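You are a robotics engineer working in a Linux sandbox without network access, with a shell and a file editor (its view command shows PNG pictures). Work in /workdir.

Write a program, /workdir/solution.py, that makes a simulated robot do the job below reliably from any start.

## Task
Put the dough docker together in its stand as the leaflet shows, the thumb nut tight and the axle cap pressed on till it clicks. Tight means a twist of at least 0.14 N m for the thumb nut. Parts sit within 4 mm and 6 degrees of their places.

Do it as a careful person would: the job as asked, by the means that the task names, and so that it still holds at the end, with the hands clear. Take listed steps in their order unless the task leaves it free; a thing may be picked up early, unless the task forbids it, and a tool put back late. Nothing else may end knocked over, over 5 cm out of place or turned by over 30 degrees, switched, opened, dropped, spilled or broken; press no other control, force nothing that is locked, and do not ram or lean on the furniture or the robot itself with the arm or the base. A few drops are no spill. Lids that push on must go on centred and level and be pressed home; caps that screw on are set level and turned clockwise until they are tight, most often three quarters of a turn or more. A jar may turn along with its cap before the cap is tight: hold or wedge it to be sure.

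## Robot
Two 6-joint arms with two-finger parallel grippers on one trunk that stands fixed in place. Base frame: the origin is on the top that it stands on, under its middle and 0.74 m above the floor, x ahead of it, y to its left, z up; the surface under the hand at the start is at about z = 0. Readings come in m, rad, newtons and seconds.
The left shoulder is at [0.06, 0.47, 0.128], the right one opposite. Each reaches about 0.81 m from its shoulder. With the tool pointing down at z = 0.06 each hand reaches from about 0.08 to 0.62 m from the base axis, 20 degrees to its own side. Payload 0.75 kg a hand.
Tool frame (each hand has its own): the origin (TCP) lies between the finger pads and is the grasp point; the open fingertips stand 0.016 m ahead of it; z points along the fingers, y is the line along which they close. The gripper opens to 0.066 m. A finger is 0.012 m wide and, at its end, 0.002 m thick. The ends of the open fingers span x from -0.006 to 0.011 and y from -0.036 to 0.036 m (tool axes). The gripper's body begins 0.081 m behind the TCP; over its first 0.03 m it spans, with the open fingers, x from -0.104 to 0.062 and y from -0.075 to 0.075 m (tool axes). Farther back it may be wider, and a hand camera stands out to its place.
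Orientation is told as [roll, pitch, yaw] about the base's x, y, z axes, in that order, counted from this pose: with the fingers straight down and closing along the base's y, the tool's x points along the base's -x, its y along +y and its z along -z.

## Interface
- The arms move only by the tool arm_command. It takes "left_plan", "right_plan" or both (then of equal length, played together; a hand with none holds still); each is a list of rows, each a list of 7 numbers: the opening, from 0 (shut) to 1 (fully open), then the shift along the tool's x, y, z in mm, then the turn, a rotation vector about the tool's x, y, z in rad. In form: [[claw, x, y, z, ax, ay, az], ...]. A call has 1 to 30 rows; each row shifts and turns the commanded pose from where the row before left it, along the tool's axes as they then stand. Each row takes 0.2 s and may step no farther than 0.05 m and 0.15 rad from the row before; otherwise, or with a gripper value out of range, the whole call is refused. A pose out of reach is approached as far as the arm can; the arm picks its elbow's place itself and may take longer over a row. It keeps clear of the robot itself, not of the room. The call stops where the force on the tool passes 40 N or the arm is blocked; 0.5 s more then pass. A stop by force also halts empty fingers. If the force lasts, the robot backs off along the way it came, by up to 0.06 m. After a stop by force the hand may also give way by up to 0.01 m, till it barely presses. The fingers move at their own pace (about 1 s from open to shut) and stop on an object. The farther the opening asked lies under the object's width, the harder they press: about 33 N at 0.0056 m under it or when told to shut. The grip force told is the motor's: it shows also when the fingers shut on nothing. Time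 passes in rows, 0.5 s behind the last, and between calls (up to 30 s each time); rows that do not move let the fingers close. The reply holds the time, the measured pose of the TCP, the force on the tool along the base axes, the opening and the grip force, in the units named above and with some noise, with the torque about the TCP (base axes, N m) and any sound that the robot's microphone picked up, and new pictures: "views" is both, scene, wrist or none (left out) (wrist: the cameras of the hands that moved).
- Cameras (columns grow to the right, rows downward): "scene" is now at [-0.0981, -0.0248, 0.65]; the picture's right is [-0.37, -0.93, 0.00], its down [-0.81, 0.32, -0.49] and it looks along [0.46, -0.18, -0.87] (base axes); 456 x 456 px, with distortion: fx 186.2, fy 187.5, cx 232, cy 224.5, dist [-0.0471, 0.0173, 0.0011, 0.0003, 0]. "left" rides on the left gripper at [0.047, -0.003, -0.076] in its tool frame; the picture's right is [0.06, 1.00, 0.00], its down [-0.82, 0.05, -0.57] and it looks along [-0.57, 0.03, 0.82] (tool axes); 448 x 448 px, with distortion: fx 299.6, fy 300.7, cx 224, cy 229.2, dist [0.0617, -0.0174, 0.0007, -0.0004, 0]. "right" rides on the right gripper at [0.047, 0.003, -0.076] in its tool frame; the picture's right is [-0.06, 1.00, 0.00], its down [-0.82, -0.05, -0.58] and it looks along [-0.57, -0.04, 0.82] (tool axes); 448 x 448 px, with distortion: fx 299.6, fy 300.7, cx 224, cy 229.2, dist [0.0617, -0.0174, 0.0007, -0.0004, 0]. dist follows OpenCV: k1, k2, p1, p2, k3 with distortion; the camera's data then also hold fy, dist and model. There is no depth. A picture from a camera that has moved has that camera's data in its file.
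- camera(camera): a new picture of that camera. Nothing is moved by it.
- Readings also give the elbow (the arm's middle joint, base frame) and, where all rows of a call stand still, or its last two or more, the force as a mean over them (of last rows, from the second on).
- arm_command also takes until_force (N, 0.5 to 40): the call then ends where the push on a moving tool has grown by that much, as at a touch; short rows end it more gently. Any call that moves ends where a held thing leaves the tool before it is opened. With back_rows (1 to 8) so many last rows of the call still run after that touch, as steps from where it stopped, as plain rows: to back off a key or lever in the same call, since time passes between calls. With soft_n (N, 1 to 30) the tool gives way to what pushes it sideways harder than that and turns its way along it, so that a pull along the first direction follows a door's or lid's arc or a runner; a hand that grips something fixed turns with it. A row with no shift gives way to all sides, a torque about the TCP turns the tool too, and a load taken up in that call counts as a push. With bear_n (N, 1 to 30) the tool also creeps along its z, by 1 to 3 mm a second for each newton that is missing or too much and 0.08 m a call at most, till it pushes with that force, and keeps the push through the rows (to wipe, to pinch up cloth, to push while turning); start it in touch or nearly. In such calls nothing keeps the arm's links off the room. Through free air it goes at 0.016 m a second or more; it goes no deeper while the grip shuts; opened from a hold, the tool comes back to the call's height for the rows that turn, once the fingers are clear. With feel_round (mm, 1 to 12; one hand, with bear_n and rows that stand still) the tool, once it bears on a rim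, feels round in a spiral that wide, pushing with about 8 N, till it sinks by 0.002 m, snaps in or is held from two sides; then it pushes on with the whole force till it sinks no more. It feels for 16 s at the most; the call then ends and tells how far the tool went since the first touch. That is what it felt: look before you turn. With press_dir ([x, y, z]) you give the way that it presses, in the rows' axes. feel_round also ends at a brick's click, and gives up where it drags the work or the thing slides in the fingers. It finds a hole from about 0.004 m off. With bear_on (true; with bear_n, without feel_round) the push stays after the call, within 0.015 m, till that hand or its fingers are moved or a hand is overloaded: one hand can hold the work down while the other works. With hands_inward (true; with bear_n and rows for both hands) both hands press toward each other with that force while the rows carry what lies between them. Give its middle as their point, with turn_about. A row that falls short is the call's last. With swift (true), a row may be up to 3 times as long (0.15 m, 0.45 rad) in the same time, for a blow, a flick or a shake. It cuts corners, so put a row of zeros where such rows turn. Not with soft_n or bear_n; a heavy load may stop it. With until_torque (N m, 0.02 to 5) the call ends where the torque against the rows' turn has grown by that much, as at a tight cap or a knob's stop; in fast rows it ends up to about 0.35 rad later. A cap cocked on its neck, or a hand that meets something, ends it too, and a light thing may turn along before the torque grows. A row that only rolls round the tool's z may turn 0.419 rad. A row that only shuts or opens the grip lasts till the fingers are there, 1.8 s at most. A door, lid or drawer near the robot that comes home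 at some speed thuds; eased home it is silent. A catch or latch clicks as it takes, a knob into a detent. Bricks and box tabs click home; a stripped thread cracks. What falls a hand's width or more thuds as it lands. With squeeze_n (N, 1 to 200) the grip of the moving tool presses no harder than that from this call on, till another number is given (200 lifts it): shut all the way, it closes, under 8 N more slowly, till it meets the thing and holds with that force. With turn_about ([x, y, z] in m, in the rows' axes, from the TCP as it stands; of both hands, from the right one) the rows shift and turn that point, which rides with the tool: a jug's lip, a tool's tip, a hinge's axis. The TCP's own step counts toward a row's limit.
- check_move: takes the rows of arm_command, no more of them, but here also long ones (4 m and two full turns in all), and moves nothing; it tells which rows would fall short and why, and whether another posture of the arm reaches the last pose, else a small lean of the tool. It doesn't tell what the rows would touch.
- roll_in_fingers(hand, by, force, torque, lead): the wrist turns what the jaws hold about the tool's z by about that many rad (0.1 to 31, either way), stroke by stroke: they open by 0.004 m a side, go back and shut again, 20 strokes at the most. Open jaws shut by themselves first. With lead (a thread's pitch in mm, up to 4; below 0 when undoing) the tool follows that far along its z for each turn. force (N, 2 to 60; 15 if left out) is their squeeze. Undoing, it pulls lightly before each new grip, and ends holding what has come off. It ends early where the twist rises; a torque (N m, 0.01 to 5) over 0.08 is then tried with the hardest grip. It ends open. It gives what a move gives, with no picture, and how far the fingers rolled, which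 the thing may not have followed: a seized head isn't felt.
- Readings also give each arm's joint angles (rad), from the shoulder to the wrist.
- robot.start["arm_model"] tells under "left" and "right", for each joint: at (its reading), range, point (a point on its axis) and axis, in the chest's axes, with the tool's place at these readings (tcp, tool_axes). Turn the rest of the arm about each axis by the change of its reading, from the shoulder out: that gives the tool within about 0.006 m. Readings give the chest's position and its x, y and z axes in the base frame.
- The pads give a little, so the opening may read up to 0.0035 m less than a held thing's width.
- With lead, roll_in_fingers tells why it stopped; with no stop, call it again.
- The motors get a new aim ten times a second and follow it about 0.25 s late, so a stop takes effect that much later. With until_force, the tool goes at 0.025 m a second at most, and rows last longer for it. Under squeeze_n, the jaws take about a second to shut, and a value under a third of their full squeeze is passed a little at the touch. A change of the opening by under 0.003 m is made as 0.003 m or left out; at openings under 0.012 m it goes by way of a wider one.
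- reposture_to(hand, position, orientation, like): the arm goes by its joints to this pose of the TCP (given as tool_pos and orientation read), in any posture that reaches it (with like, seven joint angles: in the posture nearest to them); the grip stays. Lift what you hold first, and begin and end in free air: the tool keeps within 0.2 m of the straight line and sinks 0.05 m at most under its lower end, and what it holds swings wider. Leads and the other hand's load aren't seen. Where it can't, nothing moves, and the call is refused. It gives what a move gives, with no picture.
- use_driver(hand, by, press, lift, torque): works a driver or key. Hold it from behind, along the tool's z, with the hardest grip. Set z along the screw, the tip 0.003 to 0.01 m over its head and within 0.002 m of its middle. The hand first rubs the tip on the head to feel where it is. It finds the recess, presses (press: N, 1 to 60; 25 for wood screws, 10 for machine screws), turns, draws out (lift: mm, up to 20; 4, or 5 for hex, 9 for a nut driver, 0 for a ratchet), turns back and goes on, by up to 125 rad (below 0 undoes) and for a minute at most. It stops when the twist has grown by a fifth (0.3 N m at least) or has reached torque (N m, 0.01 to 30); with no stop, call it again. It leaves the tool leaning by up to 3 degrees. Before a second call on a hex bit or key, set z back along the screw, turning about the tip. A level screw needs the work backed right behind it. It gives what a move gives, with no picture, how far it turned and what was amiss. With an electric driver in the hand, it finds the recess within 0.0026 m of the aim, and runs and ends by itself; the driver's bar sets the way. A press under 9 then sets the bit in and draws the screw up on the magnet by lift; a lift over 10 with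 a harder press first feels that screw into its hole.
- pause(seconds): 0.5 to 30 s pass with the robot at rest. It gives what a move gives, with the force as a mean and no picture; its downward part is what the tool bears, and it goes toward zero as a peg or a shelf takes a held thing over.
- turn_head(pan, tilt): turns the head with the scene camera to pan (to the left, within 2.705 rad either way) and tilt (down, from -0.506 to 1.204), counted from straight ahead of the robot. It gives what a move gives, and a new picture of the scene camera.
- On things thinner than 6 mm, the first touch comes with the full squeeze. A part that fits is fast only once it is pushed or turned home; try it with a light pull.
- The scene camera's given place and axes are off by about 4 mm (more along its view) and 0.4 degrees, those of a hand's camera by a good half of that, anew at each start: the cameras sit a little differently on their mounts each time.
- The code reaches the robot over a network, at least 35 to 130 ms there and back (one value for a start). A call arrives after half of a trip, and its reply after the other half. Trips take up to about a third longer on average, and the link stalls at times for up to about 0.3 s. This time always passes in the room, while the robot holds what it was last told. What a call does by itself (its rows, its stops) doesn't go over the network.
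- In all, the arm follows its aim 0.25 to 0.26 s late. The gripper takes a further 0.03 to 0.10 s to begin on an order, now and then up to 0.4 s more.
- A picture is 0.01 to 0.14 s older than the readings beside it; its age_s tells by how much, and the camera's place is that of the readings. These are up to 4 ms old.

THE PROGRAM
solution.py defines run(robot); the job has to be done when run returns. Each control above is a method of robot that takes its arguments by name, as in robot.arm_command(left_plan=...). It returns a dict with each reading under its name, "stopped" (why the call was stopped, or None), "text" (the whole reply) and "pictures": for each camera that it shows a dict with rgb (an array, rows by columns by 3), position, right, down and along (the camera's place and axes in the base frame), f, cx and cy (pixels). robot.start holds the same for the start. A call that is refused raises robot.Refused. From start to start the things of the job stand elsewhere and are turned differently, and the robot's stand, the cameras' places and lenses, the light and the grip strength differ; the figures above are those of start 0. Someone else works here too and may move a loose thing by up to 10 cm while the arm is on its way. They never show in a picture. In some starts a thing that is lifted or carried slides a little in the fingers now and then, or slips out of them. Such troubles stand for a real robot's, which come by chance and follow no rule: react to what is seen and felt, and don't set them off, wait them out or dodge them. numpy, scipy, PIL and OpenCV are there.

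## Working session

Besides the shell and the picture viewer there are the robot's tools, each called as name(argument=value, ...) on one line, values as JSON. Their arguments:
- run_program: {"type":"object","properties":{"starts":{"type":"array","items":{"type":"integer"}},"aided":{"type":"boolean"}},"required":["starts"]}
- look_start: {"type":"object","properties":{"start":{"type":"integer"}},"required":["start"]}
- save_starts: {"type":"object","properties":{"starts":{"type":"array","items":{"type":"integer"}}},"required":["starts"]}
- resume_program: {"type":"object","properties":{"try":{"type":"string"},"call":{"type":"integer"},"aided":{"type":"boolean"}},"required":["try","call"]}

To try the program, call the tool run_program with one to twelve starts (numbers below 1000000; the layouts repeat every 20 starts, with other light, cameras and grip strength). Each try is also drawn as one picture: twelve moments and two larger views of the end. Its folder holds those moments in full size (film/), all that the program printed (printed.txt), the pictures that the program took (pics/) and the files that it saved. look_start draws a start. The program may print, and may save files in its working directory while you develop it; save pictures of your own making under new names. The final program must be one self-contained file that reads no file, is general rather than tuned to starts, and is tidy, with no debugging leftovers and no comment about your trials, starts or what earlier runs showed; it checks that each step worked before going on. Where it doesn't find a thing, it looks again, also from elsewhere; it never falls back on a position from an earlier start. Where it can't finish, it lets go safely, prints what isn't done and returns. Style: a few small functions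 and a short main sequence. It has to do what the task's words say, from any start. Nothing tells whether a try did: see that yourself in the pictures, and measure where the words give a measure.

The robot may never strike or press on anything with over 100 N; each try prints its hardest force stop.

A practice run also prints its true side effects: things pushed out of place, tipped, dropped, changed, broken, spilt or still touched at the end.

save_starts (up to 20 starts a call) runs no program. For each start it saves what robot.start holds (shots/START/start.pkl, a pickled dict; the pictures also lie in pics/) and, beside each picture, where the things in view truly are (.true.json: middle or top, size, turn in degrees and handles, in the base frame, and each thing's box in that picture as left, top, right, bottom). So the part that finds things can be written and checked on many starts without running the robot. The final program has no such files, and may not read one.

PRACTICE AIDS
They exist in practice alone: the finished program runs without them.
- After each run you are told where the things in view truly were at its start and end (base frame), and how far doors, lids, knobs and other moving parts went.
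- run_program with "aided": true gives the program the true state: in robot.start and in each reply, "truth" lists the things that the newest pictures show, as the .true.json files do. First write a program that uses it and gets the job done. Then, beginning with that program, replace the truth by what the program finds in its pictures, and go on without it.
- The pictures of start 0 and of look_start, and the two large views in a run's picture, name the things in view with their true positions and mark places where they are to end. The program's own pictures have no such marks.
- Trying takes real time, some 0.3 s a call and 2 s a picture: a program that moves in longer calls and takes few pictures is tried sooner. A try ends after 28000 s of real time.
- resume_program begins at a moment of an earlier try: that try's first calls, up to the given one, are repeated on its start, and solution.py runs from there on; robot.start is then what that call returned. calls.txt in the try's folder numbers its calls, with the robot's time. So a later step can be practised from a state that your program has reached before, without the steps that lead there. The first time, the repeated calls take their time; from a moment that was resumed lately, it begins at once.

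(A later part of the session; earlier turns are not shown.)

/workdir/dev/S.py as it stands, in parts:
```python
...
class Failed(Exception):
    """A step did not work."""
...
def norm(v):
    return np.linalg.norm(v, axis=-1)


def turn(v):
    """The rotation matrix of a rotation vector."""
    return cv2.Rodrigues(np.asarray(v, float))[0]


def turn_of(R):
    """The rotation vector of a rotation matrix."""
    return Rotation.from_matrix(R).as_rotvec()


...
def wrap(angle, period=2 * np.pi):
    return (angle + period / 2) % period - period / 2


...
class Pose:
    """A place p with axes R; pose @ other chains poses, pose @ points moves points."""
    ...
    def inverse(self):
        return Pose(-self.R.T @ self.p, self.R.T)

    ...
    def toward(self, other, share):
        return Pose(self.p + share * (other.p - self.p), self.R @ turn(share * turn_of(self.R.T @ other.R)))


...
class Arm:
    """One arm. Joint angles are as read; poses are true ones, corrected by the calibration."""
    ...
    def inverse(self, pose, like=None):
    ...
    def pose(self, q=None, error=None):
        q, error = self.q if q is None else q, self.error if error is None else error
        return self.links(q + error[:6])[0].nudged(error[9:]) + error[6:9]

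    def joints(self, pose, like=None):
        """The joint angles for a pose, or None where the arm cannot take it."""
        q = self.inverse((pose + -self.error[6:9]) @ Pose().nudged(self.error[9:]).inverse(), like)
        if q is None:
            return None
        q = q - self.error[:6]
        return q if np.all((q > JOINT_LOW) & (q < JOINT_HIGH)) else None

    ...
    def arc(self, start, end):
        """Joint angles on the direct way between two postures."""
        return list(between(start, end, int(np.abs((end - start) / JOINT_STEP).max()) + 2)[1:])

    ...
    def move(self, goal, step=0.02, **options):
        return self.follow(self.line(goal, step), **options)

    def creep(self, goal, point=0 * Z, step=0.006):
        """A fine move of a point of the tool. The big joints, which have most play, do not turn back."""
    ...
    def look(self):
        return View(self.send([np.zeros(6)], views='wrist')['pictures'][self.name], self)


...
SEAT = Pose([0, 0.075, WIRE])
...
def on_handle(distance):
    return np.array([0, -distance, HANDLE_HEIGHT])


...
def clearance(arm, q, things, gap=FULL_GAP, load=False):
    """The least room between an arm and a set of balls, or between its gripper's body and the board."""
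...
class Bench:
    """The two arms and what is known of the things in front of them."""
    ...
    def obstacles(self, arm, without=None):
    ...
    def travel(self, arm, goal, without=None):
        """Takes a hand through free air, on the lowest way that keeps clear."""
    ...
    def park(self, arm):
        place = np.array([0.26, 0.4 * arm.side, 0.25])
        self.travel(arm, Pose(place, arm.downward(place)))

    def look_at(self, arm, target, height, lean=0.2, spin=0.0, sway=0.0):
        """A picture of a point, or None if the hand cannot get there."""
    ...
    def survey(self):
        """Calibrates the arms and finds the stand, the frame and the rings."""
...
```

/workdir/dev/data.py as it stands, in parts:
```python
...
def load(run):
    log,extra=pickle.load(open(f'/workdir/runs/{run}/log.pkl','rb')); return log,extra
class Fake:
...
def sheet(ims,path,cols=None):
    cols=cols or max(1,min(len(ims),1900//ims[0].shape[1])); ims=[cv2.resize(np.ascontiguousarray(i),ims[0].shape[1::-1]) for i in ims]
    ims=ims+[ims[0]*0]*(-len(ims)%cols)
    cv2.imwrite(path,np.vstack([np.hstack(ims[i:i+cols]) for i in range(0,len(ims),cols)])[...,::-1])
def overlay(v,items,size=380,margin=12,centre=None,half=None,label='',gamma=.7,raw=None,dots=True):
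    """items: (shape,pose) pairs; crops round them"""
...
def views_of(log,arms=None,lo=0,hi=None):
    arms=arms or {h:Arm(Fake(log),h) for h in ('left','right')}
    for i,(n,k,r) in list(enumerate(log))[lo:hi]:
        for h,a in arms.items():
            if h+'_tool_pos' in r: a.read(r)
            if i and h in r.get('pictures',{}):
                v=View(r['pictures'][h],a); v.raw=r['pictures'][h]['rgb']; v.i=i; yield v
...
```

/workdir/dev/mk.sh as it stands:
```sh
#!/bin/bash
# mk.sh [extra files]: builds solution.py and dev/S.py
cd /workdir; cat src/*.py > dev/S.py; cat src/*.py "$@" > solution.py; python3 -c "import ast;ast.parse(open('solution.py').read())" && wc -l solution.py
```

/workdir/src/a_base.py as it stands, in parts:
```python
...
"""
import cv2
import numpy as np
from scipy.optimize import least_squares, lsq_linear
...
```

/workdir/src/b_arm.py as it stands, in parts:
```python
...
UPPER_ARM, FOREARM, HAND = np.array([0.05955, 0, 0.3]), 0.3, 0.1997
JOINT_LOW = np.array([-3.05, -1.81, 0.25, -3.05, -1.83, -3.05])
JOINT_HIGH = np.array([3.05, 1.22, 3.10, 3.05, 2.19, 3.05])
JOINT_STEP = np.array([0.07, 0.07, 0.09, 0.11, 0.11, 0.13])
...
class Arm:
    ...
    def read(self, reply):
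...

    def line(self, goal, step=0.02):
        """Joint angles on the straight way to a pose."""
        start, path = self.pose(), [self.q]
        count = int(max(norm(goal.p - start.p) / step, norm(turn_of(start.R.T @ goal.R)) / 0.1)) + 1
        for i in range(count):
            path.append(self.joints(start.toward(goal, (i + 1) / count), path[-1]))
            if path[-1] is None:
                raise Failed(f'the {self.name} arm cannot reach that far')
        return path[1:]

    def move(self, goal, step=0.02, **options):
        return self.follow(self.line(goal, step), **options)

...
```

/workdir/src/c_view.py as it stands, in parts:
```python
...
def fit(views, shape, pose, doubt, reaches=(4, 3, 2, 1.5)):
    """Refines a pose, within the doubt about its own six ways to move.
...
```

View /workdir/start0/pics/000_scene.png

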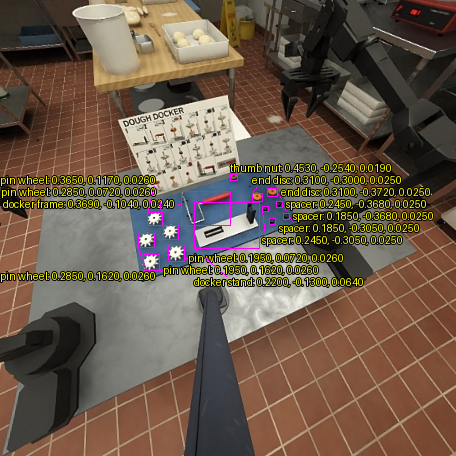

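```bash
cd /workdir && cat > dev/log.py <<'EOF'

import pickle, traceback, base64, time
np.set_printoptions(precision=4, suppress=True, linewidth=200)
class Spy:
    def __init__(s, robot):
        s._r = robot; s.start = robot.start; s.Refused = robot.Refused; s.log = [('start', {}, robot.start)]; s.marks = {}
    def __getattr__(s, name):
        def f(**k):
            r = getattr(s._r, name)(**k); s.log.append((name, k, r))
            if r.get('stopped'): print('  [%d] stopped:' % (len(s.log) - 1), r['stopped'][:100])
            if 'Sound' in r['text'] or 'sound' in r['text'] or 'heard' in r['text']:
                print('  [%d]' % (len(s.log) - 1), [l[:100] for l in r['text'].split('\n') if 'ound' in l or 'heard' in l][:1])
            return r
        return f
    def mark(s, name, bench):
        s.marks[name] = (len(s.log) - 1, pack(bench)); print('mark', name, len(s.log) - 1, 't=%.0f' % s.log[-1][2].get('time', 0))
    def save(s, extra=None): pickle.dump((s.log, (s.marks, extra)), open('log.pkl', 'wb'))
def flat(o):
    if isinstance(o, Pose): return ('Pose', o.p.copy(), o.R.copy())
    if isinstance(o, (list, tuple)): return type(o)(flat(x) for x in o)
    if isinstance(o, dict): return {k: flat(v) for k, v in o.items()}
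    return o.copy() if isinstance(o, np.ndarray) else o
def unflat(o):
    if isinstance(o, tuple) and len(o) == 3 and isinstance(o[0], str) and o[0] == 'Pose': return Pose(o[1], o[2])
    if isinstance(o, (list, tuple)): return type(o)(unflat(x) for x in o)
    if isinstance(o, dict): return {k: unflat(v) for k, v in o.items()}
    return o
def pack(bench):
    return flat(({k: v for k, v in vars(bench).items() if k not in ('robot', 'arms', 'left', 'right')},
                 [{k: v for k, v in vars(a).items() if k not in ('robot', 'reply')} for a in bench.arms]))
def unpack(robot, state):
    b, arms = unflat(state); bench = Bench.__new__(Bench); vars(bench).update(b); bench.robot = robot
    bench.arms = bench.left, bench.right = Arm.__new__(Arm), Arm.__new__(Arm)
    for a, d in zip(bench.arms, arms):
        vars(a).update(d); a.robot = robot; a.reply = robot.start
    return bench
STATE = None
def begin(robot):
    robot = Spy(robot)
    return robot, unpack(robot, pickle.loads(base64.b64decode(STATE))) if STATE else Bench(robot)
def desc(p): return '%s %s' % ((p.p * 1000).round(1), np.degrees(turn_of(p.R)).round(1))
EOF
cat > dev/state.py <<'EOF'
# state.py run mark -> tmp/state.py ; prints the call number
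import sys,pickle,base64
log,(marks,_)=pickle.load(open(f'/workdir/runs/{sys.argv[1]}/log.pkl','rb'))
n,st=marks[sys.argv[2]]
open('/workdir/tmp/state.py','w').write('STATE = %r\n'%base64.b64encode(pickle.dumps(st)).decode())
total=sum(1 for l in open(f'/workdir/runs/{sys.argv[1]}/calls.txt') if l.strip()[:1].isdigit())
print('call',n,'of',len(log)-1,'calls.txt has',total)
EOF
head -5 runs/009_start9/calls.txt | cut -c1-200; tail -2 runs/009_start9/calls.txt | cut -c1-200
python3 - <<'EOF'
import pickle
log,_=pickle.load(open('/workdir/runs/009_start9/log.pkl','rb'))
print(len(log)); print(log[5][2]['text']); print(log[5][2].keys())
EOF
cat > src/h_frame.py <<'EOF'

# ---------------------------------------------------------------- seating the frame

def frame_grip(bench, arm):
    """The tool's pose on the handle that leaves most room, both where the frame lies and in the stand."""
    things, seat, options = bench.obstacles(arm, 'frame'), bench.stand @ SEAT, []
    for roll in (0.0, 0.17, 0.35, 0.5):
        for lean in (0.0, 0.15, 0.3, 0.45):
            for face in (1, -1):
                R = turn((roll - np.pi / 2) * face * Y) @ turn(lean * X) @ turn(np.pi * Y) @ turn(np.pi / 2 * Z)
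                grip = Pose(on_handle(0.09), R) @ Pose([-0.003, 0, -0.0075 - 0.012 * roll])
                poses = [bench.frame @ grip, seat @ grip, seat @ grip @ Pose(-0.035 * Z), (seat + 0.06 * Z) @ grip]
                postures = [arm.joints(pose) for pose in poses]
                if all(q is not None for q in postures):
                    room = min(clearance(arm, q, things, 0.04) for q in postures)
                    options.append((min(room, 0.03) - 0.02 * roll - 0.01 * lean, grip))
    if not options:
        raise Failed('the frame lies out of reach')
    return max(options, key=lambda option: option[0])[1]


def side_views(bench, arm, target, height):
    """Pictures of a point from two or three sides."""
    views = [bench.look_at(arm, target, height, lean, 0, sway) for lean, sway in ((0.45, -0.4), (0.4, 0.0), (0.3, 0.4))]
    return [view for view in views if view]


def seat_frame(bench):
    arm, watcher = bench.right, bench.left
    grip = frame_grip(bench, arm)
    arm.grip(0.046)
    bench.travel(arm, bench.frame @ grip @ Pose(-0.07 * Z))
    view = arm.look()
    frame, share, count = fit([view], frame_shape, bench.frame, [0.0002, 0.002, 0.002, 0.02, 0.002, 0.002])
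    print('grip', desc(grip), 'frame', desc(bench.frame), desc(frame), share, count)
    arm.move(bench.frame @ grip @ Pose(-0.025 * Z))
    arm.move(bench.frame @ grip, 0.006)
    print('off', desc(grip.inverse() @ bench.frame.inverse() @ arm.pose()))
    arm.grip(0)
    print('gap', arm.gap)
    held = arm.pose().inverse() @ bench.frame
    arm.move(arm.pose() + 0.03 * Z, 0.01)
    arm.move(arm.pose() + 0.11 * Z)
    arm.look()
    seat = bench.stand @ SEAT
    arm.move((seat + 0.06 * Z) @ held.inverse())
    arm.move((seat + 0.028 * Z) @ held.inverse(), 0.008)
    bench.frame = arm.pose() @ held
    views = side_views(bench, watcher, seat @ [0, -0.04, 0.06], 0.25)
    frame, share, count = fit(views, frame_shape, bench.frame, [0.003] * 3 + [0.05] * 3, (8, 6, 4, 3, 2, 1.5))
    print('held', desc(bench.frame), desc(frame), share, count, len(views))
    stand, share, count = fit(views, stand_shape, bench.stand, [0.004, 0.004, 0.0005, 0, 0, 0.04])
    print('stand', desc(bench.stand), desc(stand), share, count)
    held, seat = arm.pose().inverse() @ frame, stand @ SEAT
    for height in (0.018, 0.012, 0.002):
        arm.creep((seat + height * Z) @ held.inverse(), held.p, 0.003)
        print('at', desc(seat.inverse() @ arm.pose() @ held), arm.reply[arm.name + '_ft_force'])
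        watcher.look()
    arm.grip(0.04)
    arm.move(arm.pose() @ Pose(-0.04 * Z), 0.01)
    bench.frame, bench.stand = seat, stand
    views = side_views(bench, watcher, seat @ [0, -0.04, 0.06], 0.25)
    frame, share, count = fit(views, frame_shape, bench.frame, [0.003] * 3 + [0.05] * 3, (8, 6, 4, 3, 2, 1.5))
    stand, share2, count2 = fit(views, stand_shape, bench.stand, [0.004, 0.004, 0.0005, 0, 0, 0.04])
    print('seated', desc((stand @ SEAT).inverse() @ frame), share, count, desc(stand), share2)
    bench.park(watcher)
    bench.park(arm)
EOF
cat > dev/e7.py <<'EOF'
def run(robot):
    robot, bench = begin(robot)
    try:
        s = bench.survey()
        print('survey', s.spread, len(bench.loose), desc(bench.stand), desc(bench.frame))
        robot.mark('survey', bench)
        seat_frame(bench)
        robot.mark('frame', bench)
    except Exception:
        print(traceback.format_exc()[-600:])
    robot.save()
EOF
dev/mk.sh dev/log.py dev/e7.py
```

```text
1 2.2 s arm_command
2 4.3 s arm_command
3 5.5 s turn_head
4 8.7 s arm_command
5 9.5 s arm_command
57 149.4 s arm_command
58 149.5 s camera
59
time: 9.5
left_tool_pos: [0.1872, 0.2318, 0.2041]
left_orientation: [-0.002, -0.199, -1.098]
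left_ft_force: [0.7, 0.3, 5.1]
left_mean force: [0.82, 0.4, 5.47]
left_ft_torque: [0.23, 0.19, -0.04]
left_finger_gap: 0.0659
left_grip_force: 0.1
left_joint angles: [1.077, -0.421, 0.0, 2.079, 0.005, 1.285, -0.023]
left_elbow: [0.0281, 0.5301, 0.4259]
right_tool_pos: [0.2603, -0.4, 0.2481]
right_orientation: [0.002, 0.005, 0.342]
right_ft_force: [4.7, 1.5, 2.6]
right_mean force: [6.24, 1.4, 3.33]
right_ft_torque: [-0.06, 0.2, 0.01]
right_finger_gap: 0.0659
right_grip_force: 0.0
right_joint angles: [0.335, -0.48, 0.0, 1.963, 0.002, 1.663, -0.007]
right_elbow: [-0.021, -0.498, 0.422]
left joints allow a turn about the tool's z of: [2.967, -2.967]
chest position: [-0.0002, 0.0, 0.1279]
chest axes: [[1.0, 0.0, 0.0], [0.0, 1.0, 0.0], [0.0, 0.0, 1.0]]
head pan, tilt: [-0.099, 1.1]
dict_keys(['stopped', 'text', 'time', 'left_tool_pos', 'left_orientation', 'left_ft_force', 'left_mean force', 'left_ft_torque', 'left_finger_gap', 'left_grip_force', 'left_joint angles', 'left_elbow', 'right_tool_pos', 'right_orientation', 'right_ft_force', 'right_mean force', 'right_ft_torque', 'right_finger_gap', 'right_grip_force', 'right_joint angles', 'right_elbow', "left joints allow a turn about the tool's z of", 'chest position', 'chest axes', 'head pan, tilt', 'truth', 'pictures'])
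899 solution.py
```

run_program(starts=[1], aided=true)

```text
start 1: the program ran to its end; ended at 166 s after 61 calls; force stops 0; side effects: dk frame is still touched; picture: runs/010_start1/film.png
truly, at the start (base frame, m): docker frame middle [0.319, -0.054, 0.024], turned -90.0 degrees; end disc middle [0.26, -0.25, 0.025], turned -90.0 degrees; pin wheel middle [0.145, 0.212, 0.026], turned -90.0 degrees; spacer middle [0.135, -0.255, 0.025], turned -90.0 degrees; pin wheel middle [0.145, 0.122, 0.026], turned -90.0 degrees; spacer middle [0.135, -0.318, 0.025], turned -90.0 degrees; pin wheel middle [0.235, 0.212, 0.026], turned -90.0 degrees; spacer middle [0.195, -0.255, 0.025], turned -90.0 degrees; pin wheel middle [0.235, 0.122, 0.026], turned -90.0 degrees; spacer middle [0.195, -0.318, 0.025], turned -90.0 degrees; pin wheel middle [0.315, 0.167, 0.026], turned -90.0 degrees; end disc middle [0.26, -0.322, 0.025], turned -90.0 degrees; thumb nut middle [0.383, -0.234, 0.019], turned 124.0 degrees; axle cap middle [0.391, -0.313, 0.021], turned 108.0 degrees; docker stand middle [0.17, -0.08, 0.064], turned -90.0 degrees; dough docker leaflet middle [0.54, -0.05, 0.133], turned -91.0 degrees
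truly, at the end (base frame, m): docker frame middle [0.244, -0.065, 0.18], turned -85.0 degrees; end disc middle [0.26, -0.25, 0.025], turned -90.0 degrees; pin wheel middle [0.145, 0.212, 0.026], turned -90.0 degrees; spacer middle [0.135, -0.255, 0.025], turned -90.0 degrees; pin wheel middle [0.145, 0.122, 0.026], turned -90.0 degrees; spacer middle [0.135, -0.318, 0.025], turned -90.0 degrees; pin wheel middle [0.235, 0.212, 0.026], turned -90.0 degrees; spacer middle [0.195, -0.255, 0.025], turned -90.0 degrees; spacer middle [0.195, -0.318, 0.025], turned -90.0 degrees; end disc middle [0.26, -0.322, 0.025], turned -90.0 degrees; thumb nut middle [0.383, -0.234, 0.019], turned 125.0 degrees; axle cap middle [0.391, -0.313, 0.021], turned 108.0 degrees; docker stand middle [0.17, -0.08, 0.064], turned -90.0 degrees; docker drying board middle [0.255, -0.05, 0.014], turned -90.0 degrees; dough docker leaflet middle [0.54, -0.05, 0.133], turned -91.0 degrees
survey 0.09355083631799442 11 [177.  -79.2  23.8] [0.  0.  0.1] [244.1  36.3  24.1] [ 0.1 90.  -0.1]
mark survey 48 t=139
grip [ -8.1 -95.7  79.4] [68.6 88.6 78.1] frame [244.1  36.3  24.1] [ 0.1 90.  -0.1] [244.2  36.3  24.1] [ 0. 90.  0.] 0.8194444444444444 59
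off [ 0.9 -0.8 -0.3] [-0.  -0.3 -0.1]
gap 0.0229
held [187.2  23.4 126.6] [ 0.4 45.9  4.7] [185.5  21.4 126.6] [ 0.3 45.9  5.1] 0.7717391304347826 71 1
stand [177.  -79.2  23.8] [0.  0.  0.1] [176.9 -79.   23.7] [0.  0.  0.1] 0.9130434782608695 84
Traceback (most recent call last):
  File "solution.py", line 895, in run
    seat_frame(bench)
    ~~~~~~~~~~^^^^^^^
  File "solution.py", line 836, in seat_frame
    arm.creep((seat + height * Z) @ held.inverse(), held.p, 0.003)
    ~~~~~~~~~^^^^^^^^^^^^^^^^^^^^^^^^^^^^^^^^^^^^^^^^^^^^^^^^^^^^^
  File "solution.py", line 208, in creep
    path = self.line(goal, step)
  File "solution.py", line 200, in line
    raise Failed(f'the {self.name} arm cannot reach that far')
<run_path>.Failed: the right arm cannot reach that far
```

```bash
cd /workdir && python3 - <<'EOF'
import sys; sys.path.insert(0,'dev')
from data import *
log,_=load('010_start1')
for i in range(54,len(log)):
    n,k,r=log[i]
    print(i,n,{a:(len(b) if isinstance(b,list) else b) for a,b in k.items()},r['time'],r['right_tool_pos'],r['right_joint angles'],r['stopped'])
    print('   ',[l for l in r['text'].split('\n') if not l.startswith(('left','right','chest','head','time'))])
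print(log[58][2]['text'])
print(np.array(log[58][1]['right_plan']))
EOF
```

```text
54 arm_command {'right_plan': 2} 152.3 [0.3157, -0.0637, 0.0262] [0.895, 0.503, 0.0, 1.571, 0.33, 1.002, 2.203] None
    []
55 arm_command {'right_plan': 6} 154.1 [0.3158, -0.0651, 0.0546] [0.895, 0.463, 0.0, 1.532, 0.307, 1.086, 2.246] None
    []
56 arm_command {'right_plan': 8} 156.3 [0.3174, -0.0656, 0.1632] [0.897, 0.36, 0.0, 1.318, 0.264, 1.382, 2.361] None
    []
57 arm_command {'right_plan': 1, 'views': 'wrist'} 157.1 [0.3174, -0.0655, 0.1637] [0.897, 0.36, 0.0, 1.316, 0.262, 1.382, 2.361] None
    []
58 arm_command {'right_plan': 18} 159.7 [0.2487, -0.0713, 0.1702] [1.34, 0.017, 0.0, 1.899, -0.668, 0.85, 3.012] None
    []
59 arm_command {'right_plan': 14} 160.9 [0.2463, -0.0703, 0.1843] [1.347, -0.016, 0.0, 1.902, -0.675, 0.836, 3.011] None
    []
60 arm_command {'left_plan': 17} 165.0 [0.2457, -0.0712, 0.1845] [1.347, -0.021, 0.0, 1.909, -0.677, 0.833, 3.011] None
    []
61 arm_command {'left_plan': 1, 'views': 'wrist'} 165.8 [0.2456, -0.0712, 0.1845] [1.347, -0.021, 0.0, 1.909, -0.677, 0.833, 3.011] None
    []
time: 159.7
left_tool_pos: [0.2523, 0.4096, 0.2514]
left_orientation: [0.042, 0.024, -0.257]
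left_ft_force: [-0.5, -0.7, -0.6]
left_ft_torque: [0.0, 0.01, 0.03]
left_finger_gap: 0.066
left_grip_force: 0.0
left_joint angles: [0.342, -0.499, 0.0, 1.967, -0.04, 1.703, 0.08]
left_elbow: [-0.026, 0.5009, 0.4199]
right_tool_pos: [0.2487, -0.0713, 0.1702]
right_orientation: [0.664, 0.157, -1.263]
right_ft_force: [3.3, 11.6, 0.5]
right_ft_torque: [-0.44, -0.06, 0.07]
right_finger_gap: 0.0229
right_grip_force: 32.8
right_joint angles: [1.34, 0.017, 0.0, 1.899, -0.668, 0.85, 3.012]
right_elbow: [0.075, -0.4069, 0.4271]
right hand out of reach, approached as far as the arm can: row 9 (row 9: joint 6 at its end (1 is at the shoulder); short by 0.006 m and 0.035 rad)
right joints allow a turn about the tool's z of: [0.0, -6.109]
chest position: [-0.0, 0.0, 0.1282]
chest axes: [[1.0, 0.0, 0.0], [0.0, 1.0, 0.0], [0.0, 0.0, 1.0]]
head pan, tilt: [-0.098, 1.1]
[[  0.      -2.1076  -0.3662   3.9813   0.003   -0.004    0.0035]
 [  0.      -1.8376  -8.8239   1.0508  -0.0939  -0.0042  -0.0292]
 [  0.      -1.3986  -8.879    0.1149  -0.0944  -0.004   -0.0289]
 [  0.      -0.9695  -8.8233  -0.8544  -0.095   -0.0038  -0.0285]
 [  0.      -0.548   -8.6527  -1.8488  -0.0957  -0.0035  -0.0281]
 [  0.      -0.1278  -8.3709  -2.8591  -0.0964  -0.0031  -0.0276]
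 [  0.       0.2995  -7.9948  -3.8736  -0.0971  -0.0025  -0.027 ]
 [  0.       0.7358  -7.5581  -4.8764  -0.0976  -0.0017  -0.0265]
 [  0.      13.0583  -8.0313  -6.1196  -0.0941   0.0586  -0.033 ]
 [  0.       1.801   -8.0429  -6.4673  -0.0904  -0.0009  -0.027 ]
 [  0.       0.7302 -16.6448   1.6639  -0.0755  -0.0209  -0.0499]
 [  0.       1.9774  -7.2804  -7.9802  -0.089   -0.002   -0.0308]
 [  0.       1.9901  -6.5251  -8.4592  -0.0892  -0.0024  -0.0304]
 [  0.       1.9792  -5.7311  -8.8788  -0.0894  -0.0027  -0.0301]
 [  0.       1.9402  -4.9078  -9.2332  -0.0895  -0.003   -0.03  ]
 [  0.       1.8715  -4.0586  -9.5178  -0.0895  -0.0033  -0.0299]
 [  0.       1.7743  -3.1854  -9.7293  -0.0896  -0.0035  -0.0298]
 [  0.       0.       0.       0.       0.       0.       0.    ]]
```

View /workdir/runs/010_start1/film.png

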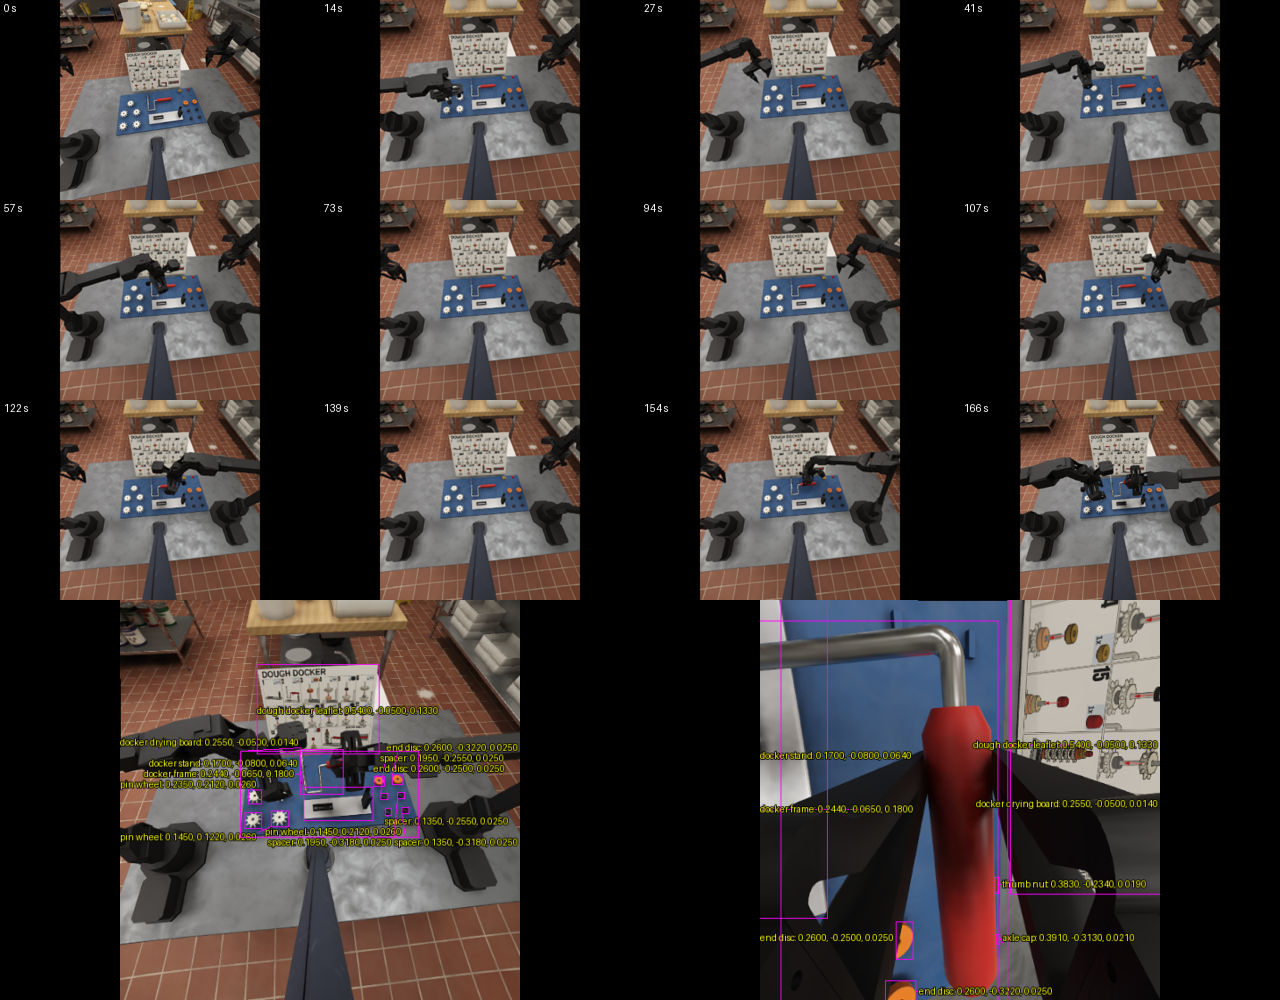

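```bash
cd /workdir && python3 - <<'EOF'
import re
p='src/b_arm.py'; s=open(p).read()
s=s.replace("""JOINT_LOW = np.array([-3.05, -1.81, 0.25, -3.05, -1.83, -3.05])
JOINT_HIGH = np.array([3.05, 1.22, 3.10, 3.05, 2.19, 3.05])""","""JOINT_LOW = np.array([-2.95, -1.75, 0.28, -2.95, -1.75, -2.95])
JOINT_HIGH = np.array([2.95, 1.2, 3.05, 2.95, 2.1, 2.95])""")
old=s[s.index("    def line(self"):s.index("    def move(self")]
new='''    def chain(self, q, poses, step=0.02):
        """Joint angles on straight ways from a posture through some poses, or None if it cannot be done."""
        start, path = self.pose(q), [q]
        for goal in poses:
            count = int(max(norm(goal.p - start.p) / step, norm(turn_of(start.R.T @ goal.R)) / 0.1)) + 1
            for i in range(count):
                path.append(self.joints(start.toward(goal, (i + 1) / count), path[-1]))
                if path[-1] is None or np.abs(path[-1] - path[-2]).max() > 0.5:
                    return None
            start = goal
        return path[1:]

    def line(self, goal, step=0.02):
        path = self.chain(self.q, [goal], step)
        if path is None:
            raise Failed(f'the {self.name} arm cannot reach that far')
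        return path

'''
s=s.replace(old,new)
open(p,'w').write(s)
EOF
dev/mk.sh; cat > tmp/plan.py <<'EOF'
import sys,time; sys.path.insert(0,'/workdir/dev')
from data import *
log,_=load('009_start9'); b=Bench(Fake(log))
print({j:[ (x['range']) for x in log[0][2]['arm_model'][j]['joints']] if isinstance(log[0][2]['arm_model'][j],dict) and 'joints' in log[0][2]['arm_model'][j] else 0 for j in ('right',)})
for off in ((0,0,0),(.05,-.05,0),(.05,0,0)):
    off=np.array(off); b.board=Pose(off+[.255,-.05,.012]); b.stand=Pose(off+[.17,-.08,.024]); lying=Pose(off+[.237,.035,.024],turn(Y*np.pi/2))
    b.loose=[('spacer',off+[.135,-.255,.03]),('spacer',off+[.195,-.255,.03]),('disc',off+[.26,-.25,.03])]
    a=b.right; things=b.obstacles(a,'frame'); out=[]; seat=b.stand@SEAT
    for flip in (0,np.pi):
      for roll in (0,.17,.35,.5):
        for lean in np.arange(-.3,.9,.15):
          for s in (.09,.11):
            g=Pose(on_handle(s),turn(-Y*np.pi/2)@turn(roll*Y)@turn(lean*X)@turn(np.pi*Y)@turn((np.pi/2+flip)*Z))@Pose([-.003,0,-.008])
            poses=[lying@g,(lying+.14*Z)@g,(seat+.06*Z)@g,seat@g,seat@g@Pose(-.035*Z)]
            for like in (None,np.array([1,0,1.5,3,-1,0]),np.array([1,0,1.5,-3,-1,0]))[:2]:
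              q=a.joints(poses[0])
              if q is None: continue
              if like is not None: q=np.r_[q[:3],wrap(q[3]+np.pi),-q[4],wrap(q[5]+np.pi)]
              path=a.chain(q,poses[1:],.04)
              if path is None: continue
              c=[clearance(a,q,things,.04) for q in [q]+path]
              out.append((round(min(c),3),round(flip,1),roll,round(lean,2),s,np.argmin(c),len(c),q.round(1),path[-2].round(1)))
    out.sort(key=lambda o:-o[0]); print(off)
    for o in out[:6]+[o for o in out if o[2]==0][:3]+[o for o in out if o[1]>0][:3]: print(*o)
EOF
python3 tmp/plan.py
```

```text
855 solution.py
{'right': 0}
[0 0 0]
0.026 3.1 0.35 0.45 0.11 22 24 [ 0.8  0.5  1.7  0.7  1.  -1.1] [ 1.8  0.1  2.4 -1.6  1.2  1.1]
0.025 3.1 0.17 0.45 0.11 22 24 [ 0.8  0.4  1.8  0.6  0.8 -1.1] [ 1.8  0.3  2.4 -1.7  1.4  1.1]
0.024 3.1 0.35 0.6 0.09 22 24 [ 0.8  0.5  1.7  0.9  0.9 -1.2] [ 1.8  0.1  2.4 -1.8  1.1  1.2]
0.024 3.1 0.5 0.3 0.11 22 24 [ 0.8  0.6  1.4  0.6  1.3 -1. ] [ 1.8  0.1  2.3 -1.3  1.2  0.9]
0.024 3.1 0.5 0.45 0.09 0 24 [ 0.8  0.6  1.5  0.7  1.2 -1. ] [ 1.8  0.1  2.3 -1.5  1.   1. ]
0.024 3.1 0.5 0.45 0.11 0 24 [ 0.7  0.6  1.6  0.7  1.2 -1.1] [ 1.8  0.1  2.4 -1.5  1.   1. ]
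0.019 3.1 0 0.45 0.11 22 24 [ 0.9  0.3  1.9  0.5  0.6 -1. ] [ 1.9  0.4  2.4 -1.7  1.5  1.2]
0.013 3.1 0 0.3 0.11 23 24 [ 0.9  0.4  1.7  0.3  0.8 -0.8] [ 1.9  0.4  2.3 -1.6  1.6  1.1]
0.013 3.1 0 0.45 0.09 22 24 [ 0.9  0.4  1.8  0.5  0.7 -1. ] [ 1.8  0.4  2.3 -1.7  1.5  1.2]
0.026 3.1 0.35 0.45 0.11 22 24 [ 0.8  0.5  1.7  0.7  1.  -1.1] [ 1.8  0.1  2.4 -1.6  1.2  1.1]
0.025 3.1 0.17 0.45 0.11 22 24 [ 0.8  0.4  1.8  0.6  0.8 -1.1] [ 1.8  0.3  2.4 -1.7  1.4  1.1]
0.024 3.1 0.35 0.6 0.09 22 24 [ 0.8  0.5  1.7  0.9  0.9 -1.2] [ 1.8  0.1  2.4 -1.8  1.1  1.2]
[ 0.05 -0.05  0.  ]
0.046 3.1 0.5 0.15 0.09 0 24 [ 0.7  0.7  1.2  0.4  1.5 -0.9] [ 1.6  0.1  2.3 -1.3  1.2  0.8]
0.044 3.1 0.35 0.3 0.09 22 24 [ 0.7  0.6  1.5  0.5  1.2 -1. ] [ 1.7  0.1  2.4 -1.5  1.2  1. ]
0.04 3.1 0.35 0.15 0.09 23 24 [ 0.7  0.6  1.3  0.4  1.4 -0.9] [ 1.7  0.2  2.3 -1.4  1.3  0.9]
0.038 3.1 0.35 0.0 0.11 22 24 [ 0.7  0.7  1.3  0.2  1.5 -0.9] [ 1.7  0.2  2.2 -1.3  1.4  0.9]
0.038 3.1 0.5 0.0 0.11 22 24 [ 0.7  0.8  1.1  0.3  1.6 -0.9] [ 1.6  0.1  2.2 -1.2  1.3  0.7]
0.035 3.1 0.17 0.0 0.11 23 24 [ 0.8  0.6  1.4  0.1  1.3 -0.8] [ 1.7  0.3  2.3 -1.4  1.5  1. ]
0.019 3.1 0 -0.3 0.11 23 24 [ 0.9  0.7  1.3 -0.2  1.4 -0.6] [ 1.7  0.5  2.  -1.2  1.8  1. ]
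0.019 3.1 0 -0.15 0.11 22 24 [ 0.9  0.6  1.4 -0.1  1.3 -0.6] [ 1.7  0.5  2.1 -1.3  1.7  1.1]
0.019 3.1 0 0.0 0.11 22 24 [ 0.9  0.5  1.5 -0.   1.1 -0.7] [ 1.7  0.4  2.3 -1.4  1.6  1.1]
0.046 3.1 0.5 0.15 0.09 0 24 [ 0.7  0.7  1.2  0.4  1.5 -0.9] [ 1.6  0.1  2.3 -1.3  1.2  0.8]
0.044 3.1 0.35 0.3 0.09 22 24 [ 0.7  0.6  1.5  0.5  1.2 -1. ] [ 1.7  0.1  2.4 -1.5  1.2  1. ]
0.04 3.1 0.35 0.15 0.09 23 24 [ 0.7  0.6  1.3  0.4  1.4 -0.9] [ 1.7  0.2  2.3 -1.4  1.3  0.9]
[0.05 0.   0.  ]
0.034 3.1 0.35 0.45 0.09 22 24 [ 0.7  0.6  1.4  0.6  1.1 -1. ] [ 1.6  0.2  2.3 -1.7  1.1  1.1]
0.031 3.1 0.35 0.3 0.11 22 24 [ 0.7  0.6  1.3  0.5  1.2 -1. ] [ 1.7  0.2  2.3 -1.5  1.2  1. ]
0.031 3.1 0.5 0.3 0.11 22 24 [ 0.7  0.7  1.2  0.6  1.4 -1. ] [ 1.6  0.1  2.3 -1.4  1.   0.9]
0.03 3.1 0.17 0.3 0.11 22 24 [ 0.8  0.6  1.5  0.4  1.  -0.9] [ 1.7  0.3  2.3 -1.6  1.3  1.1]
0.029 3.1 0.17 0.45 0.09 22 24 [ 0.8  0.5  1.5  0.5  0.9 -1.1] [ 1.7  0.3  2.3 -1.8  1.3  1.1]
0.026 3.1 0.35 0.45 0.11 22 24 [ 0.7  0.6  1.5  0.6  1.1 -1.1] [ 1.6  0.1  2.4 -1.7  1.1  1.1]
0.019 3.1 0 0.3 0.11 23 24 [ 0.8  0.5  1.6  0.3  0.9 -0.9] [ 1.7  0.4  2.3 -1.7  1.5  1.1]
0.019 3.1 0 0.45 0.09 15 24 [ 0.8  0.5  1.6  0.5  0.7 -1. ] [ 1.7  0.4  2.3 -1.9  1.4  1.2]
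0.019 3.1 0 0.45 0.11 23 24 [ 0.8  0.4  1.7  0.5  0.7 -1.1] [ 1.7  0.4  2.4 -1.9  1.5  1.2]
0.034 3.1 0.35 0.45 0.09 22 24 [ 0.7  0.6  1.4  0.6  1.1 -1. ] [ 1.6  0.2  2.3 -1.7  1.1  1.1]
0.031 3.1 0.35 0.3 0.11 22 24 [ 0.7  0.6  1.3  0.5  1.2 -1. ] [ 1.7  0.2  2.3 -1.5  1.2  1. ]
0.031 3.1 0.5 0.3 0.11 22 24 [ 0.7  0.7  1.2  0.6  1.4 -1. ] [ 1.6  0.1  2.3 -1.4  1.   0.9]
```

```bash
cd /workdir && python3 - <<'EOF'
p='src/h_frame.py'; s=open(p).read()
old=s[s.index("def frame_grip"):s.index("def side_views")]
new='''def frame_grip(bench, arm):
    """The tool's pose on the handle that leaves most room on the whole way into the stand."""
    things, seat, options = bench.obstacles(arm, 'frame'), bench.stand @ SEAT, []
    face = -np.sign(bench.frame.R[2, 0])
    for roll, lean, flip, distance in product((0.0, 0.17), (0.0, 0.15, 0.3, 0.45), (1, -1), (0.09, 0.105)):
        R = turn((roll - np.pi / 2) * face * Y) @ turn(lean * X) @ turn(np.pi * Y) @ turn(flip * np.pi / 2 * Z)
        grip = Pose(on_handle(distance), R) @ Pose([-0.003, 0, -0.008 - 0.014 * roll])
        poses = [frame @ grip for frame in (bench.frame + 0.13 * Z, seat + 0.06 * Z, seat)] + [seat @ grip @ Pose(-0.03 * Z)]
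        q = arm.joints(bench.frame @ grip)
        path = None if q is None else arm.chain(q, poses, 0.04)
        if path:
            room = min(clearance(arm, q, things, 0.036) for q in [q] + path)
            options.append((min(room, 0.027) - 0.01 * roll - 0.003 * lean - 0.05 * distance, grip))
    if not options:
        raise Failed('the frame lies out of reach')
    return max(options, key=lambda option: option[0])[1]


'''
s=s.replace(old,new).replace("arm.grip(0.046)","arm.grip(0.037)").replace("arm.move(arm.pose() + 0.11 * Z)","arm.move(arm.pose() + 0.10 * Z)").replace("arm.grip(0.04)\n    arm.move(arm.pose() @ Pose(-0.04","arm.grip(0.036)\n    arm.move(arm.pose() @ Pose(-0.03")
open(p,'w').write(s)
p='src/a_base.py'; s=open(p).read()
s=s.replace("import cv2\n","from itertools import product\n\nimport cv2\n")
open(p,'w').write(s)
p='dev/log.py'; s=open(p).read()
s=s.replace("""            if 'Sound' in r['text'] or 'sound' in r['text'] or 'heard' in r['text']:
                print('  [%d]' % (len(s.log) - 1), [l[:100] for l in r['text'].split('\\n') if 'ound' in l or 'heard' in l][:1])
""","""            for l in r['text'].split('\\n'):
                if not l.startswith(('left_', 'right_', 'chest', 'head pan', 'time', 'left joints allow', 'right joints allow')) and l.strip() and l not in (r.get('stopped') or ''):
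                    print('  [%d]' % (len(s.log) - 1), l[:150])
""")
open(p,'w').write(s)
p='dev/e7.py'; s=open(p).read()
s=s.replace("""        s = bench.survey()
        print('survey', s.spread, len(bench.loose), desc(bench.stand), desc(bench.frame))
        robot.mark('survey', bench)
""","""        if not bench.stand:
            s = bench.survey()
            print('survey', s.spread, len(bench.loose), desc(bench.stand), desc(bench.frame))
            robot.mark('survey', bench)
""")
open(p,'w').write(s)
EOF
python3 dev/state.py 010_start1 survey; dev/mk.sh dev/log.py tmp/state.py dev/e7.py
```

```text
call 48 of 61 calls.txt has 61
912 solution.py
```

resume_program(try="010_start1", call=48, aided=true)

```text
start 1: the program ran to its end; ended at 194 s after 29 calls; force stops 0; side effects: none; picture: runs/011_start1/film.png
truly, at the start (base frame, m): docker frame middle [0.319, -0.054, 0.024], turned -90.0 degrees; end disc middle [0.26, -0.25, 0.025], turned -90.0 degrees; pin wheel middle [0.145, 0.212, 0.026], turned -90.0 degrees; spacer middle [0.135, -0.255, 0.025], turned -90.0 degrees; pin wheel middle [0.145, 0.122, 0.026], turned -90.0 degrees; spacer middle [0.135, -0.318, 0.025], turned -90.0 degrees; pin wheel middle [0.235, 0.212, 0.026], turned -90.0 degrees; spacer middle [0.195, -0.255, 0.025], turned -90.0 degrees; pin wheel middle [0.235, 0.122, 0.026], turned -90.0 degrees; spacer middle [0.195, -0.318, 0.025], turned -90.0 degrees; pin wheel middle [0.315, 0.167, 0.026], turned -90.0 degrees; end disc middle [0.26, -0.322, 0.025], turned -90.0 degrees; thumb nut middle [0.383, -0.234, 0.019], turned 124.0 degrees; axle cap middle [0.391, -0.313, 0.021], turned 108.0 degrees; docker stand middle [0.17, -0.08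, 0.064], turned -90.0 degrees; dough docker leaflet middle [0.54, -0.05, 0.133], turned -91.0 degrees
truly, at the end (base frame, m): docker frame middle [0.321, -0.201, 0.024], turned -114.0 degrees; end disc middle [0.261, -0.251, 0.025], turned -61.0 degrees; pin wheel middle [0.145, 0.212, 0.026], turned -90.0 degrees; spacer middle [0.135, -0.255, 0.025], turned -90.0 degrees; pin wheel middle [0.145, 0.122, 0.026], turned -90.0 degrees; spacer middle [0.135, -0.318, 0.025], turned -90.0 degrees; pin wheel middle [0.235, 0.212, 0.026], turned -90.0 degrees; spacer middle [0.195, -0.256, 0.025], turned -115.0 degrees; pin wheel middle [0.235, 0.122, 0.026], turned -90.0 degrees; spacer middle [0.195, -0.318, 0.025], turned -90.0 degrees; pin wheel middle [0.315, 0.167, 0.026], turned -90.0 degrees; end disc middle [0.26, -0.322, 0.025], turned -90.0 degrees; thumb nut middle [0.383, -0.234, 0.019], turned 125.0 degrees; axle cap middle [0.391, -0.313, 0.021], turned 108.0 degrees; docker stand middle [0.223, -0.13, 0.064], turned -98.0 degrees; docker drying board middle [0.255, -0.05, 0.014], turned -90.0 degrees
grip [ -10.5 -106.8   79.8] [-84.7  57.3 -43.6] frame [244.1  36.3  24.1] [ 0.1 90.  -0.1] [243.5  37.8  24.2] [-0.1 89.9 -0. ] 0.6056338028169014 43
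off [-0.3  1.3  0.4] [-0.1  0.2  0.5]
gap 0.0229
held [176.   -6.5  57.8] [-0.2 -0.1  0. ] [174.3  -6.2  57.6] [-0.   0.3  0.2] 0.47058823529411764 112 2
stand [177.  -79.2  23.8] [0.  0.  0.1] [176.5 -79.2  23.8] [ 0.  0. -0.] 0.7446808510638298 140
at [-1.9 -0.5 17.4] [ 0.3 -0.3  0.3] [-0.7, -1.6, 3.0]
at [ 0.8 -0.4 12.3] [ 0.8 -1.1 -0.2] [2.4, 0.4, 3.0]
at [-0.2 -0.8  2.3] [ 0.6 -0.6 -0.1] [-0.3, -0.7, 3.0]
seated [-1.5 -0.8  1.2] [ 0.1 -1.   0.8] 0.49583333333333335 119 [176.7 -79.7  23.6] [0. 0. 0.] 0.7700534759358288
mark frame 29 t=194
```

View /workdir/runs/011_start1/film.png

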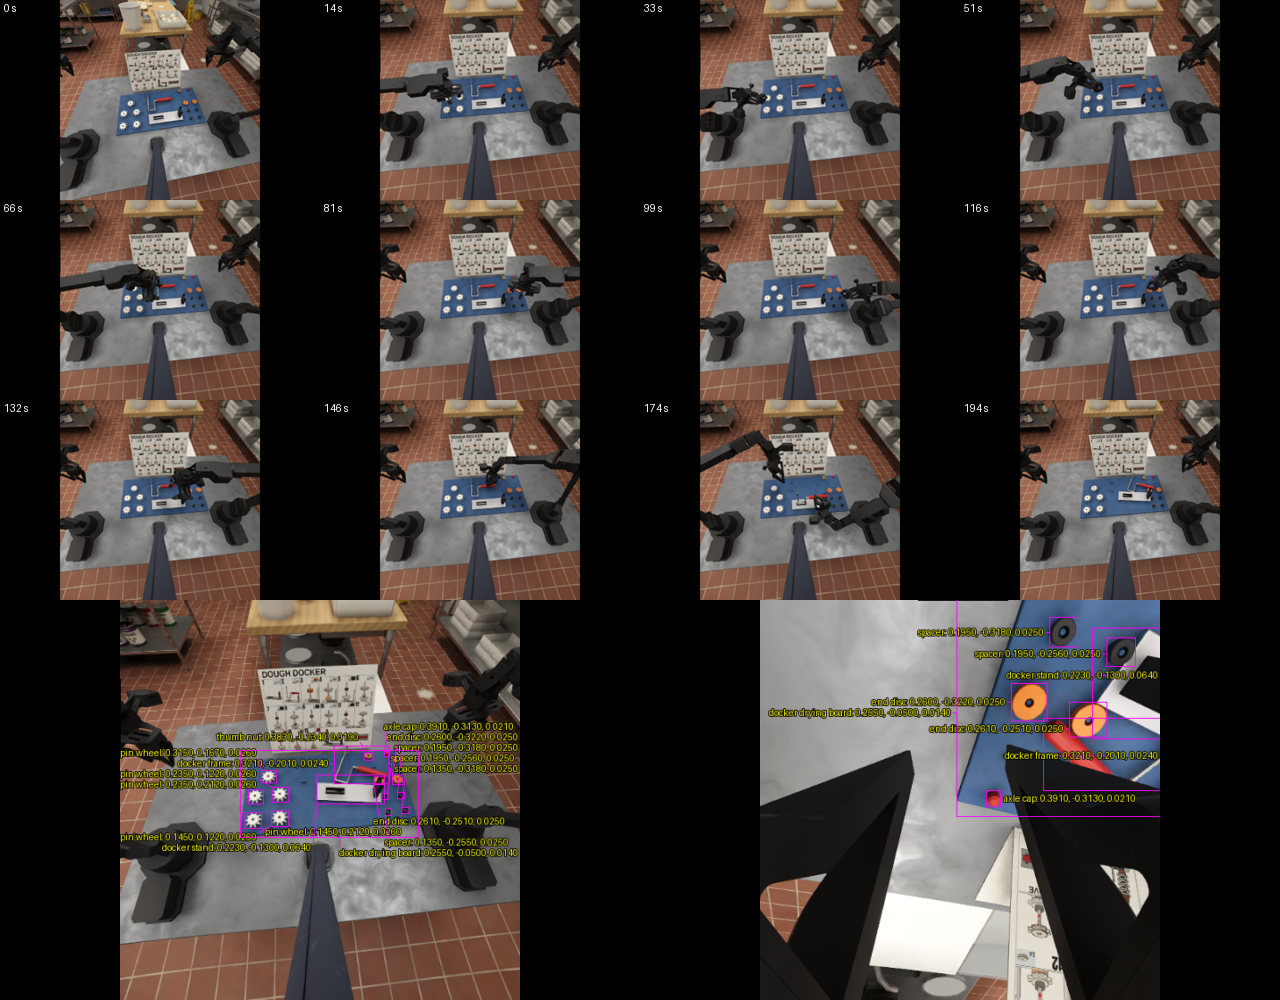

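```bash
cd /workdir && cat >> dev/data.py <<'EOF'
exec(open('/workdir/dev/log.py').read())
def bench_at(run,mark):
    log,(marks,_)=load(run); n,st=marks[mark]; return log,unpack(Fake(log),st),n
def run_views(run,mark,lo=0,hi=None):
    log,b,n=bench_at(run,mark); return log,b,list(views_of(log,{'left':b.left,'right':b.right},lo,hi))
EOF
python3 - <<'EOF'
import sys; sys.path.insert(0,'dev')
from data import *
log,b,n=bench_at('011_start1','frame')
for i in range(20,len(log)):
    n,k,r=log[i]
    print(i,n,{a:(len(b) if isinstance(b,list) else b) for a,b in k.items()},r['time'],r['right_tool_pos'],r['right_joint angles'],r['stopped'])
a=b.right; qe=a.q.copy(); a.read(log[27][2]); things=b.obstacles(a)
start=a.pose(); goal=a.pose(qe); end=qe
for height in (0, 0.12, 0.18, 0.24, 0.28):
    stops = [a.joints(pose + max(0, height - pose.p[2]) * Z, like) for pose, like in ((start, a.q), (goal, end))]
    print(height,[s is None for s in stops])
    stops = [a.q] + [q for q in stops if q is not None] + [end]
    path = [q for x, y in zip(stops, stops[1:]) if norm(x - y) > 1e-3 for q in a.arc(x, y)] or [end]
    print(np.round([1000*clearance(a, q, things, load=True) for q in [a.q] + path]).astype(int))
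EOF
```

```text
20 arm_command {'right_plan': 5} 175.8 [0.1569, -0.1002, 0.1184] [1.847, 0.29, 0.0, 2.356, -1.73, 1.396, 1.086] None
21 arm_command {'left_plan': 1, 'views': 'wrist'} 176.6 [0.1569, -0.1002, 0.1183] [1.847, 0.29, 0.0, 2.356, -1.73, 1.395, 1.086] None
22 arm_command {'right_plan': 2} 177.8 [0.157, -0.1005, 0.1181] [1.848, 0.29, 0.0, 2.356, -1.728, 1.395, 1.086] None
23 arm_command {'right_plan': 5} 179.5 [0.1309, -0.1127, 0.1211] [1.95, 0.281, 0.0, 2.368, -1.641, 1.45, 1.079] None
24 arm_command {'left_plan': 8} 181.7 [0.1309, -0.1131, 0.1213] [1.95, 0.279, 0.0, 2.368, -1.641, 1.452, 1.079] None
25 arm_command {'left_plan': 1, 'views': 'wrist'} 182.6 [0.1309, -0.1132, 0.1214] [1.95, 0.279, 0.0, 2.37, -1.641, 1.452, 1.079] None
26 arm_command {'left_plan': 8} 184.8 [0.131, -0.1132, 0.1215] [1.95, 0.279, 0.0, 2.37, -1.641, 1.452, 1.079] None
27 arm_command {'left_plan': 1, 'views': 'wrist'} 185.7 [0.131, -0.1133, 0.1216] [1.95, 0.278, 0.0, 2.37, -1.641, 1.452, 1.079] None
28 arm_command {'left_plan': 12} 188.8 [0.1311, -0.1136, 0.122] [1.95, 0.278, 0.0, 2.372, -1.641, 1.452, 1.079] None
29 arm_command {'right_plan': 25} 194.4 [0.257, -0.4101, 0.2488] [0.34, -0.478, 0.0, 1.962, -0.047, 1.696, -0.082] None
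0 [False, False]
[ -9 -12 -11 -12 -12 -12 -12  -6   8  24  41  59  77  94 106 112 118 126 135 146 157 169 183 198]
0.12 [False, False]
[ -9  -8 -12 -12 -12 -12 -12 -10   0  13  28  45  62  79  96 108 114 120 128 137 147 158 170 183 198]
0.18 [False, False]
[ -9  -7  -4  11  28  18  10  14  13  18  23  33  46  58  71  84  98 112 126 131 135 141 148 156 165 175 186 198]
0.24 [False, False]
[ -9  -6   3  23  33  37  42  53  62  60  60  62  64  68  75  85  95 106 116 127 137 148 151 155 160 165 172 180 188 198]
0.28 [False, False]
[ -9  -5   8  26  27  31  36  44  55  66  85  97  99 100 103 108 115 123 132 141 151 161 171 181 187 191 197 203 210 219 228 213 198]
```

```bash
cd /workdir && python3 - <<'EOF'
import sys; sys.path.insert(0,'dev')
from data import *
log,b,V=run_views('011_start1','frame')
print([(v.i,v.arm.name) for v in V])
ims=[]
for v in V:
    ims.append(overlay(v,[(frame_shape,b.frame),(stand_shape,b.stand)] ,size=600,centre=np.array([224,224.]),half=224,label=v.i,dots=v.i>=25))
sheet([ims[i] for i in (0,2,3,6,7,8)],'tmp/a.png',3)
EOF
```

```text
[(3, 'right'), (9, 'right'), (13, 'left'), (15, 'left'), (17, 'left'), (19, 'left'), (21, 'left'), (25, 'left'), (27, 'left')]
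```

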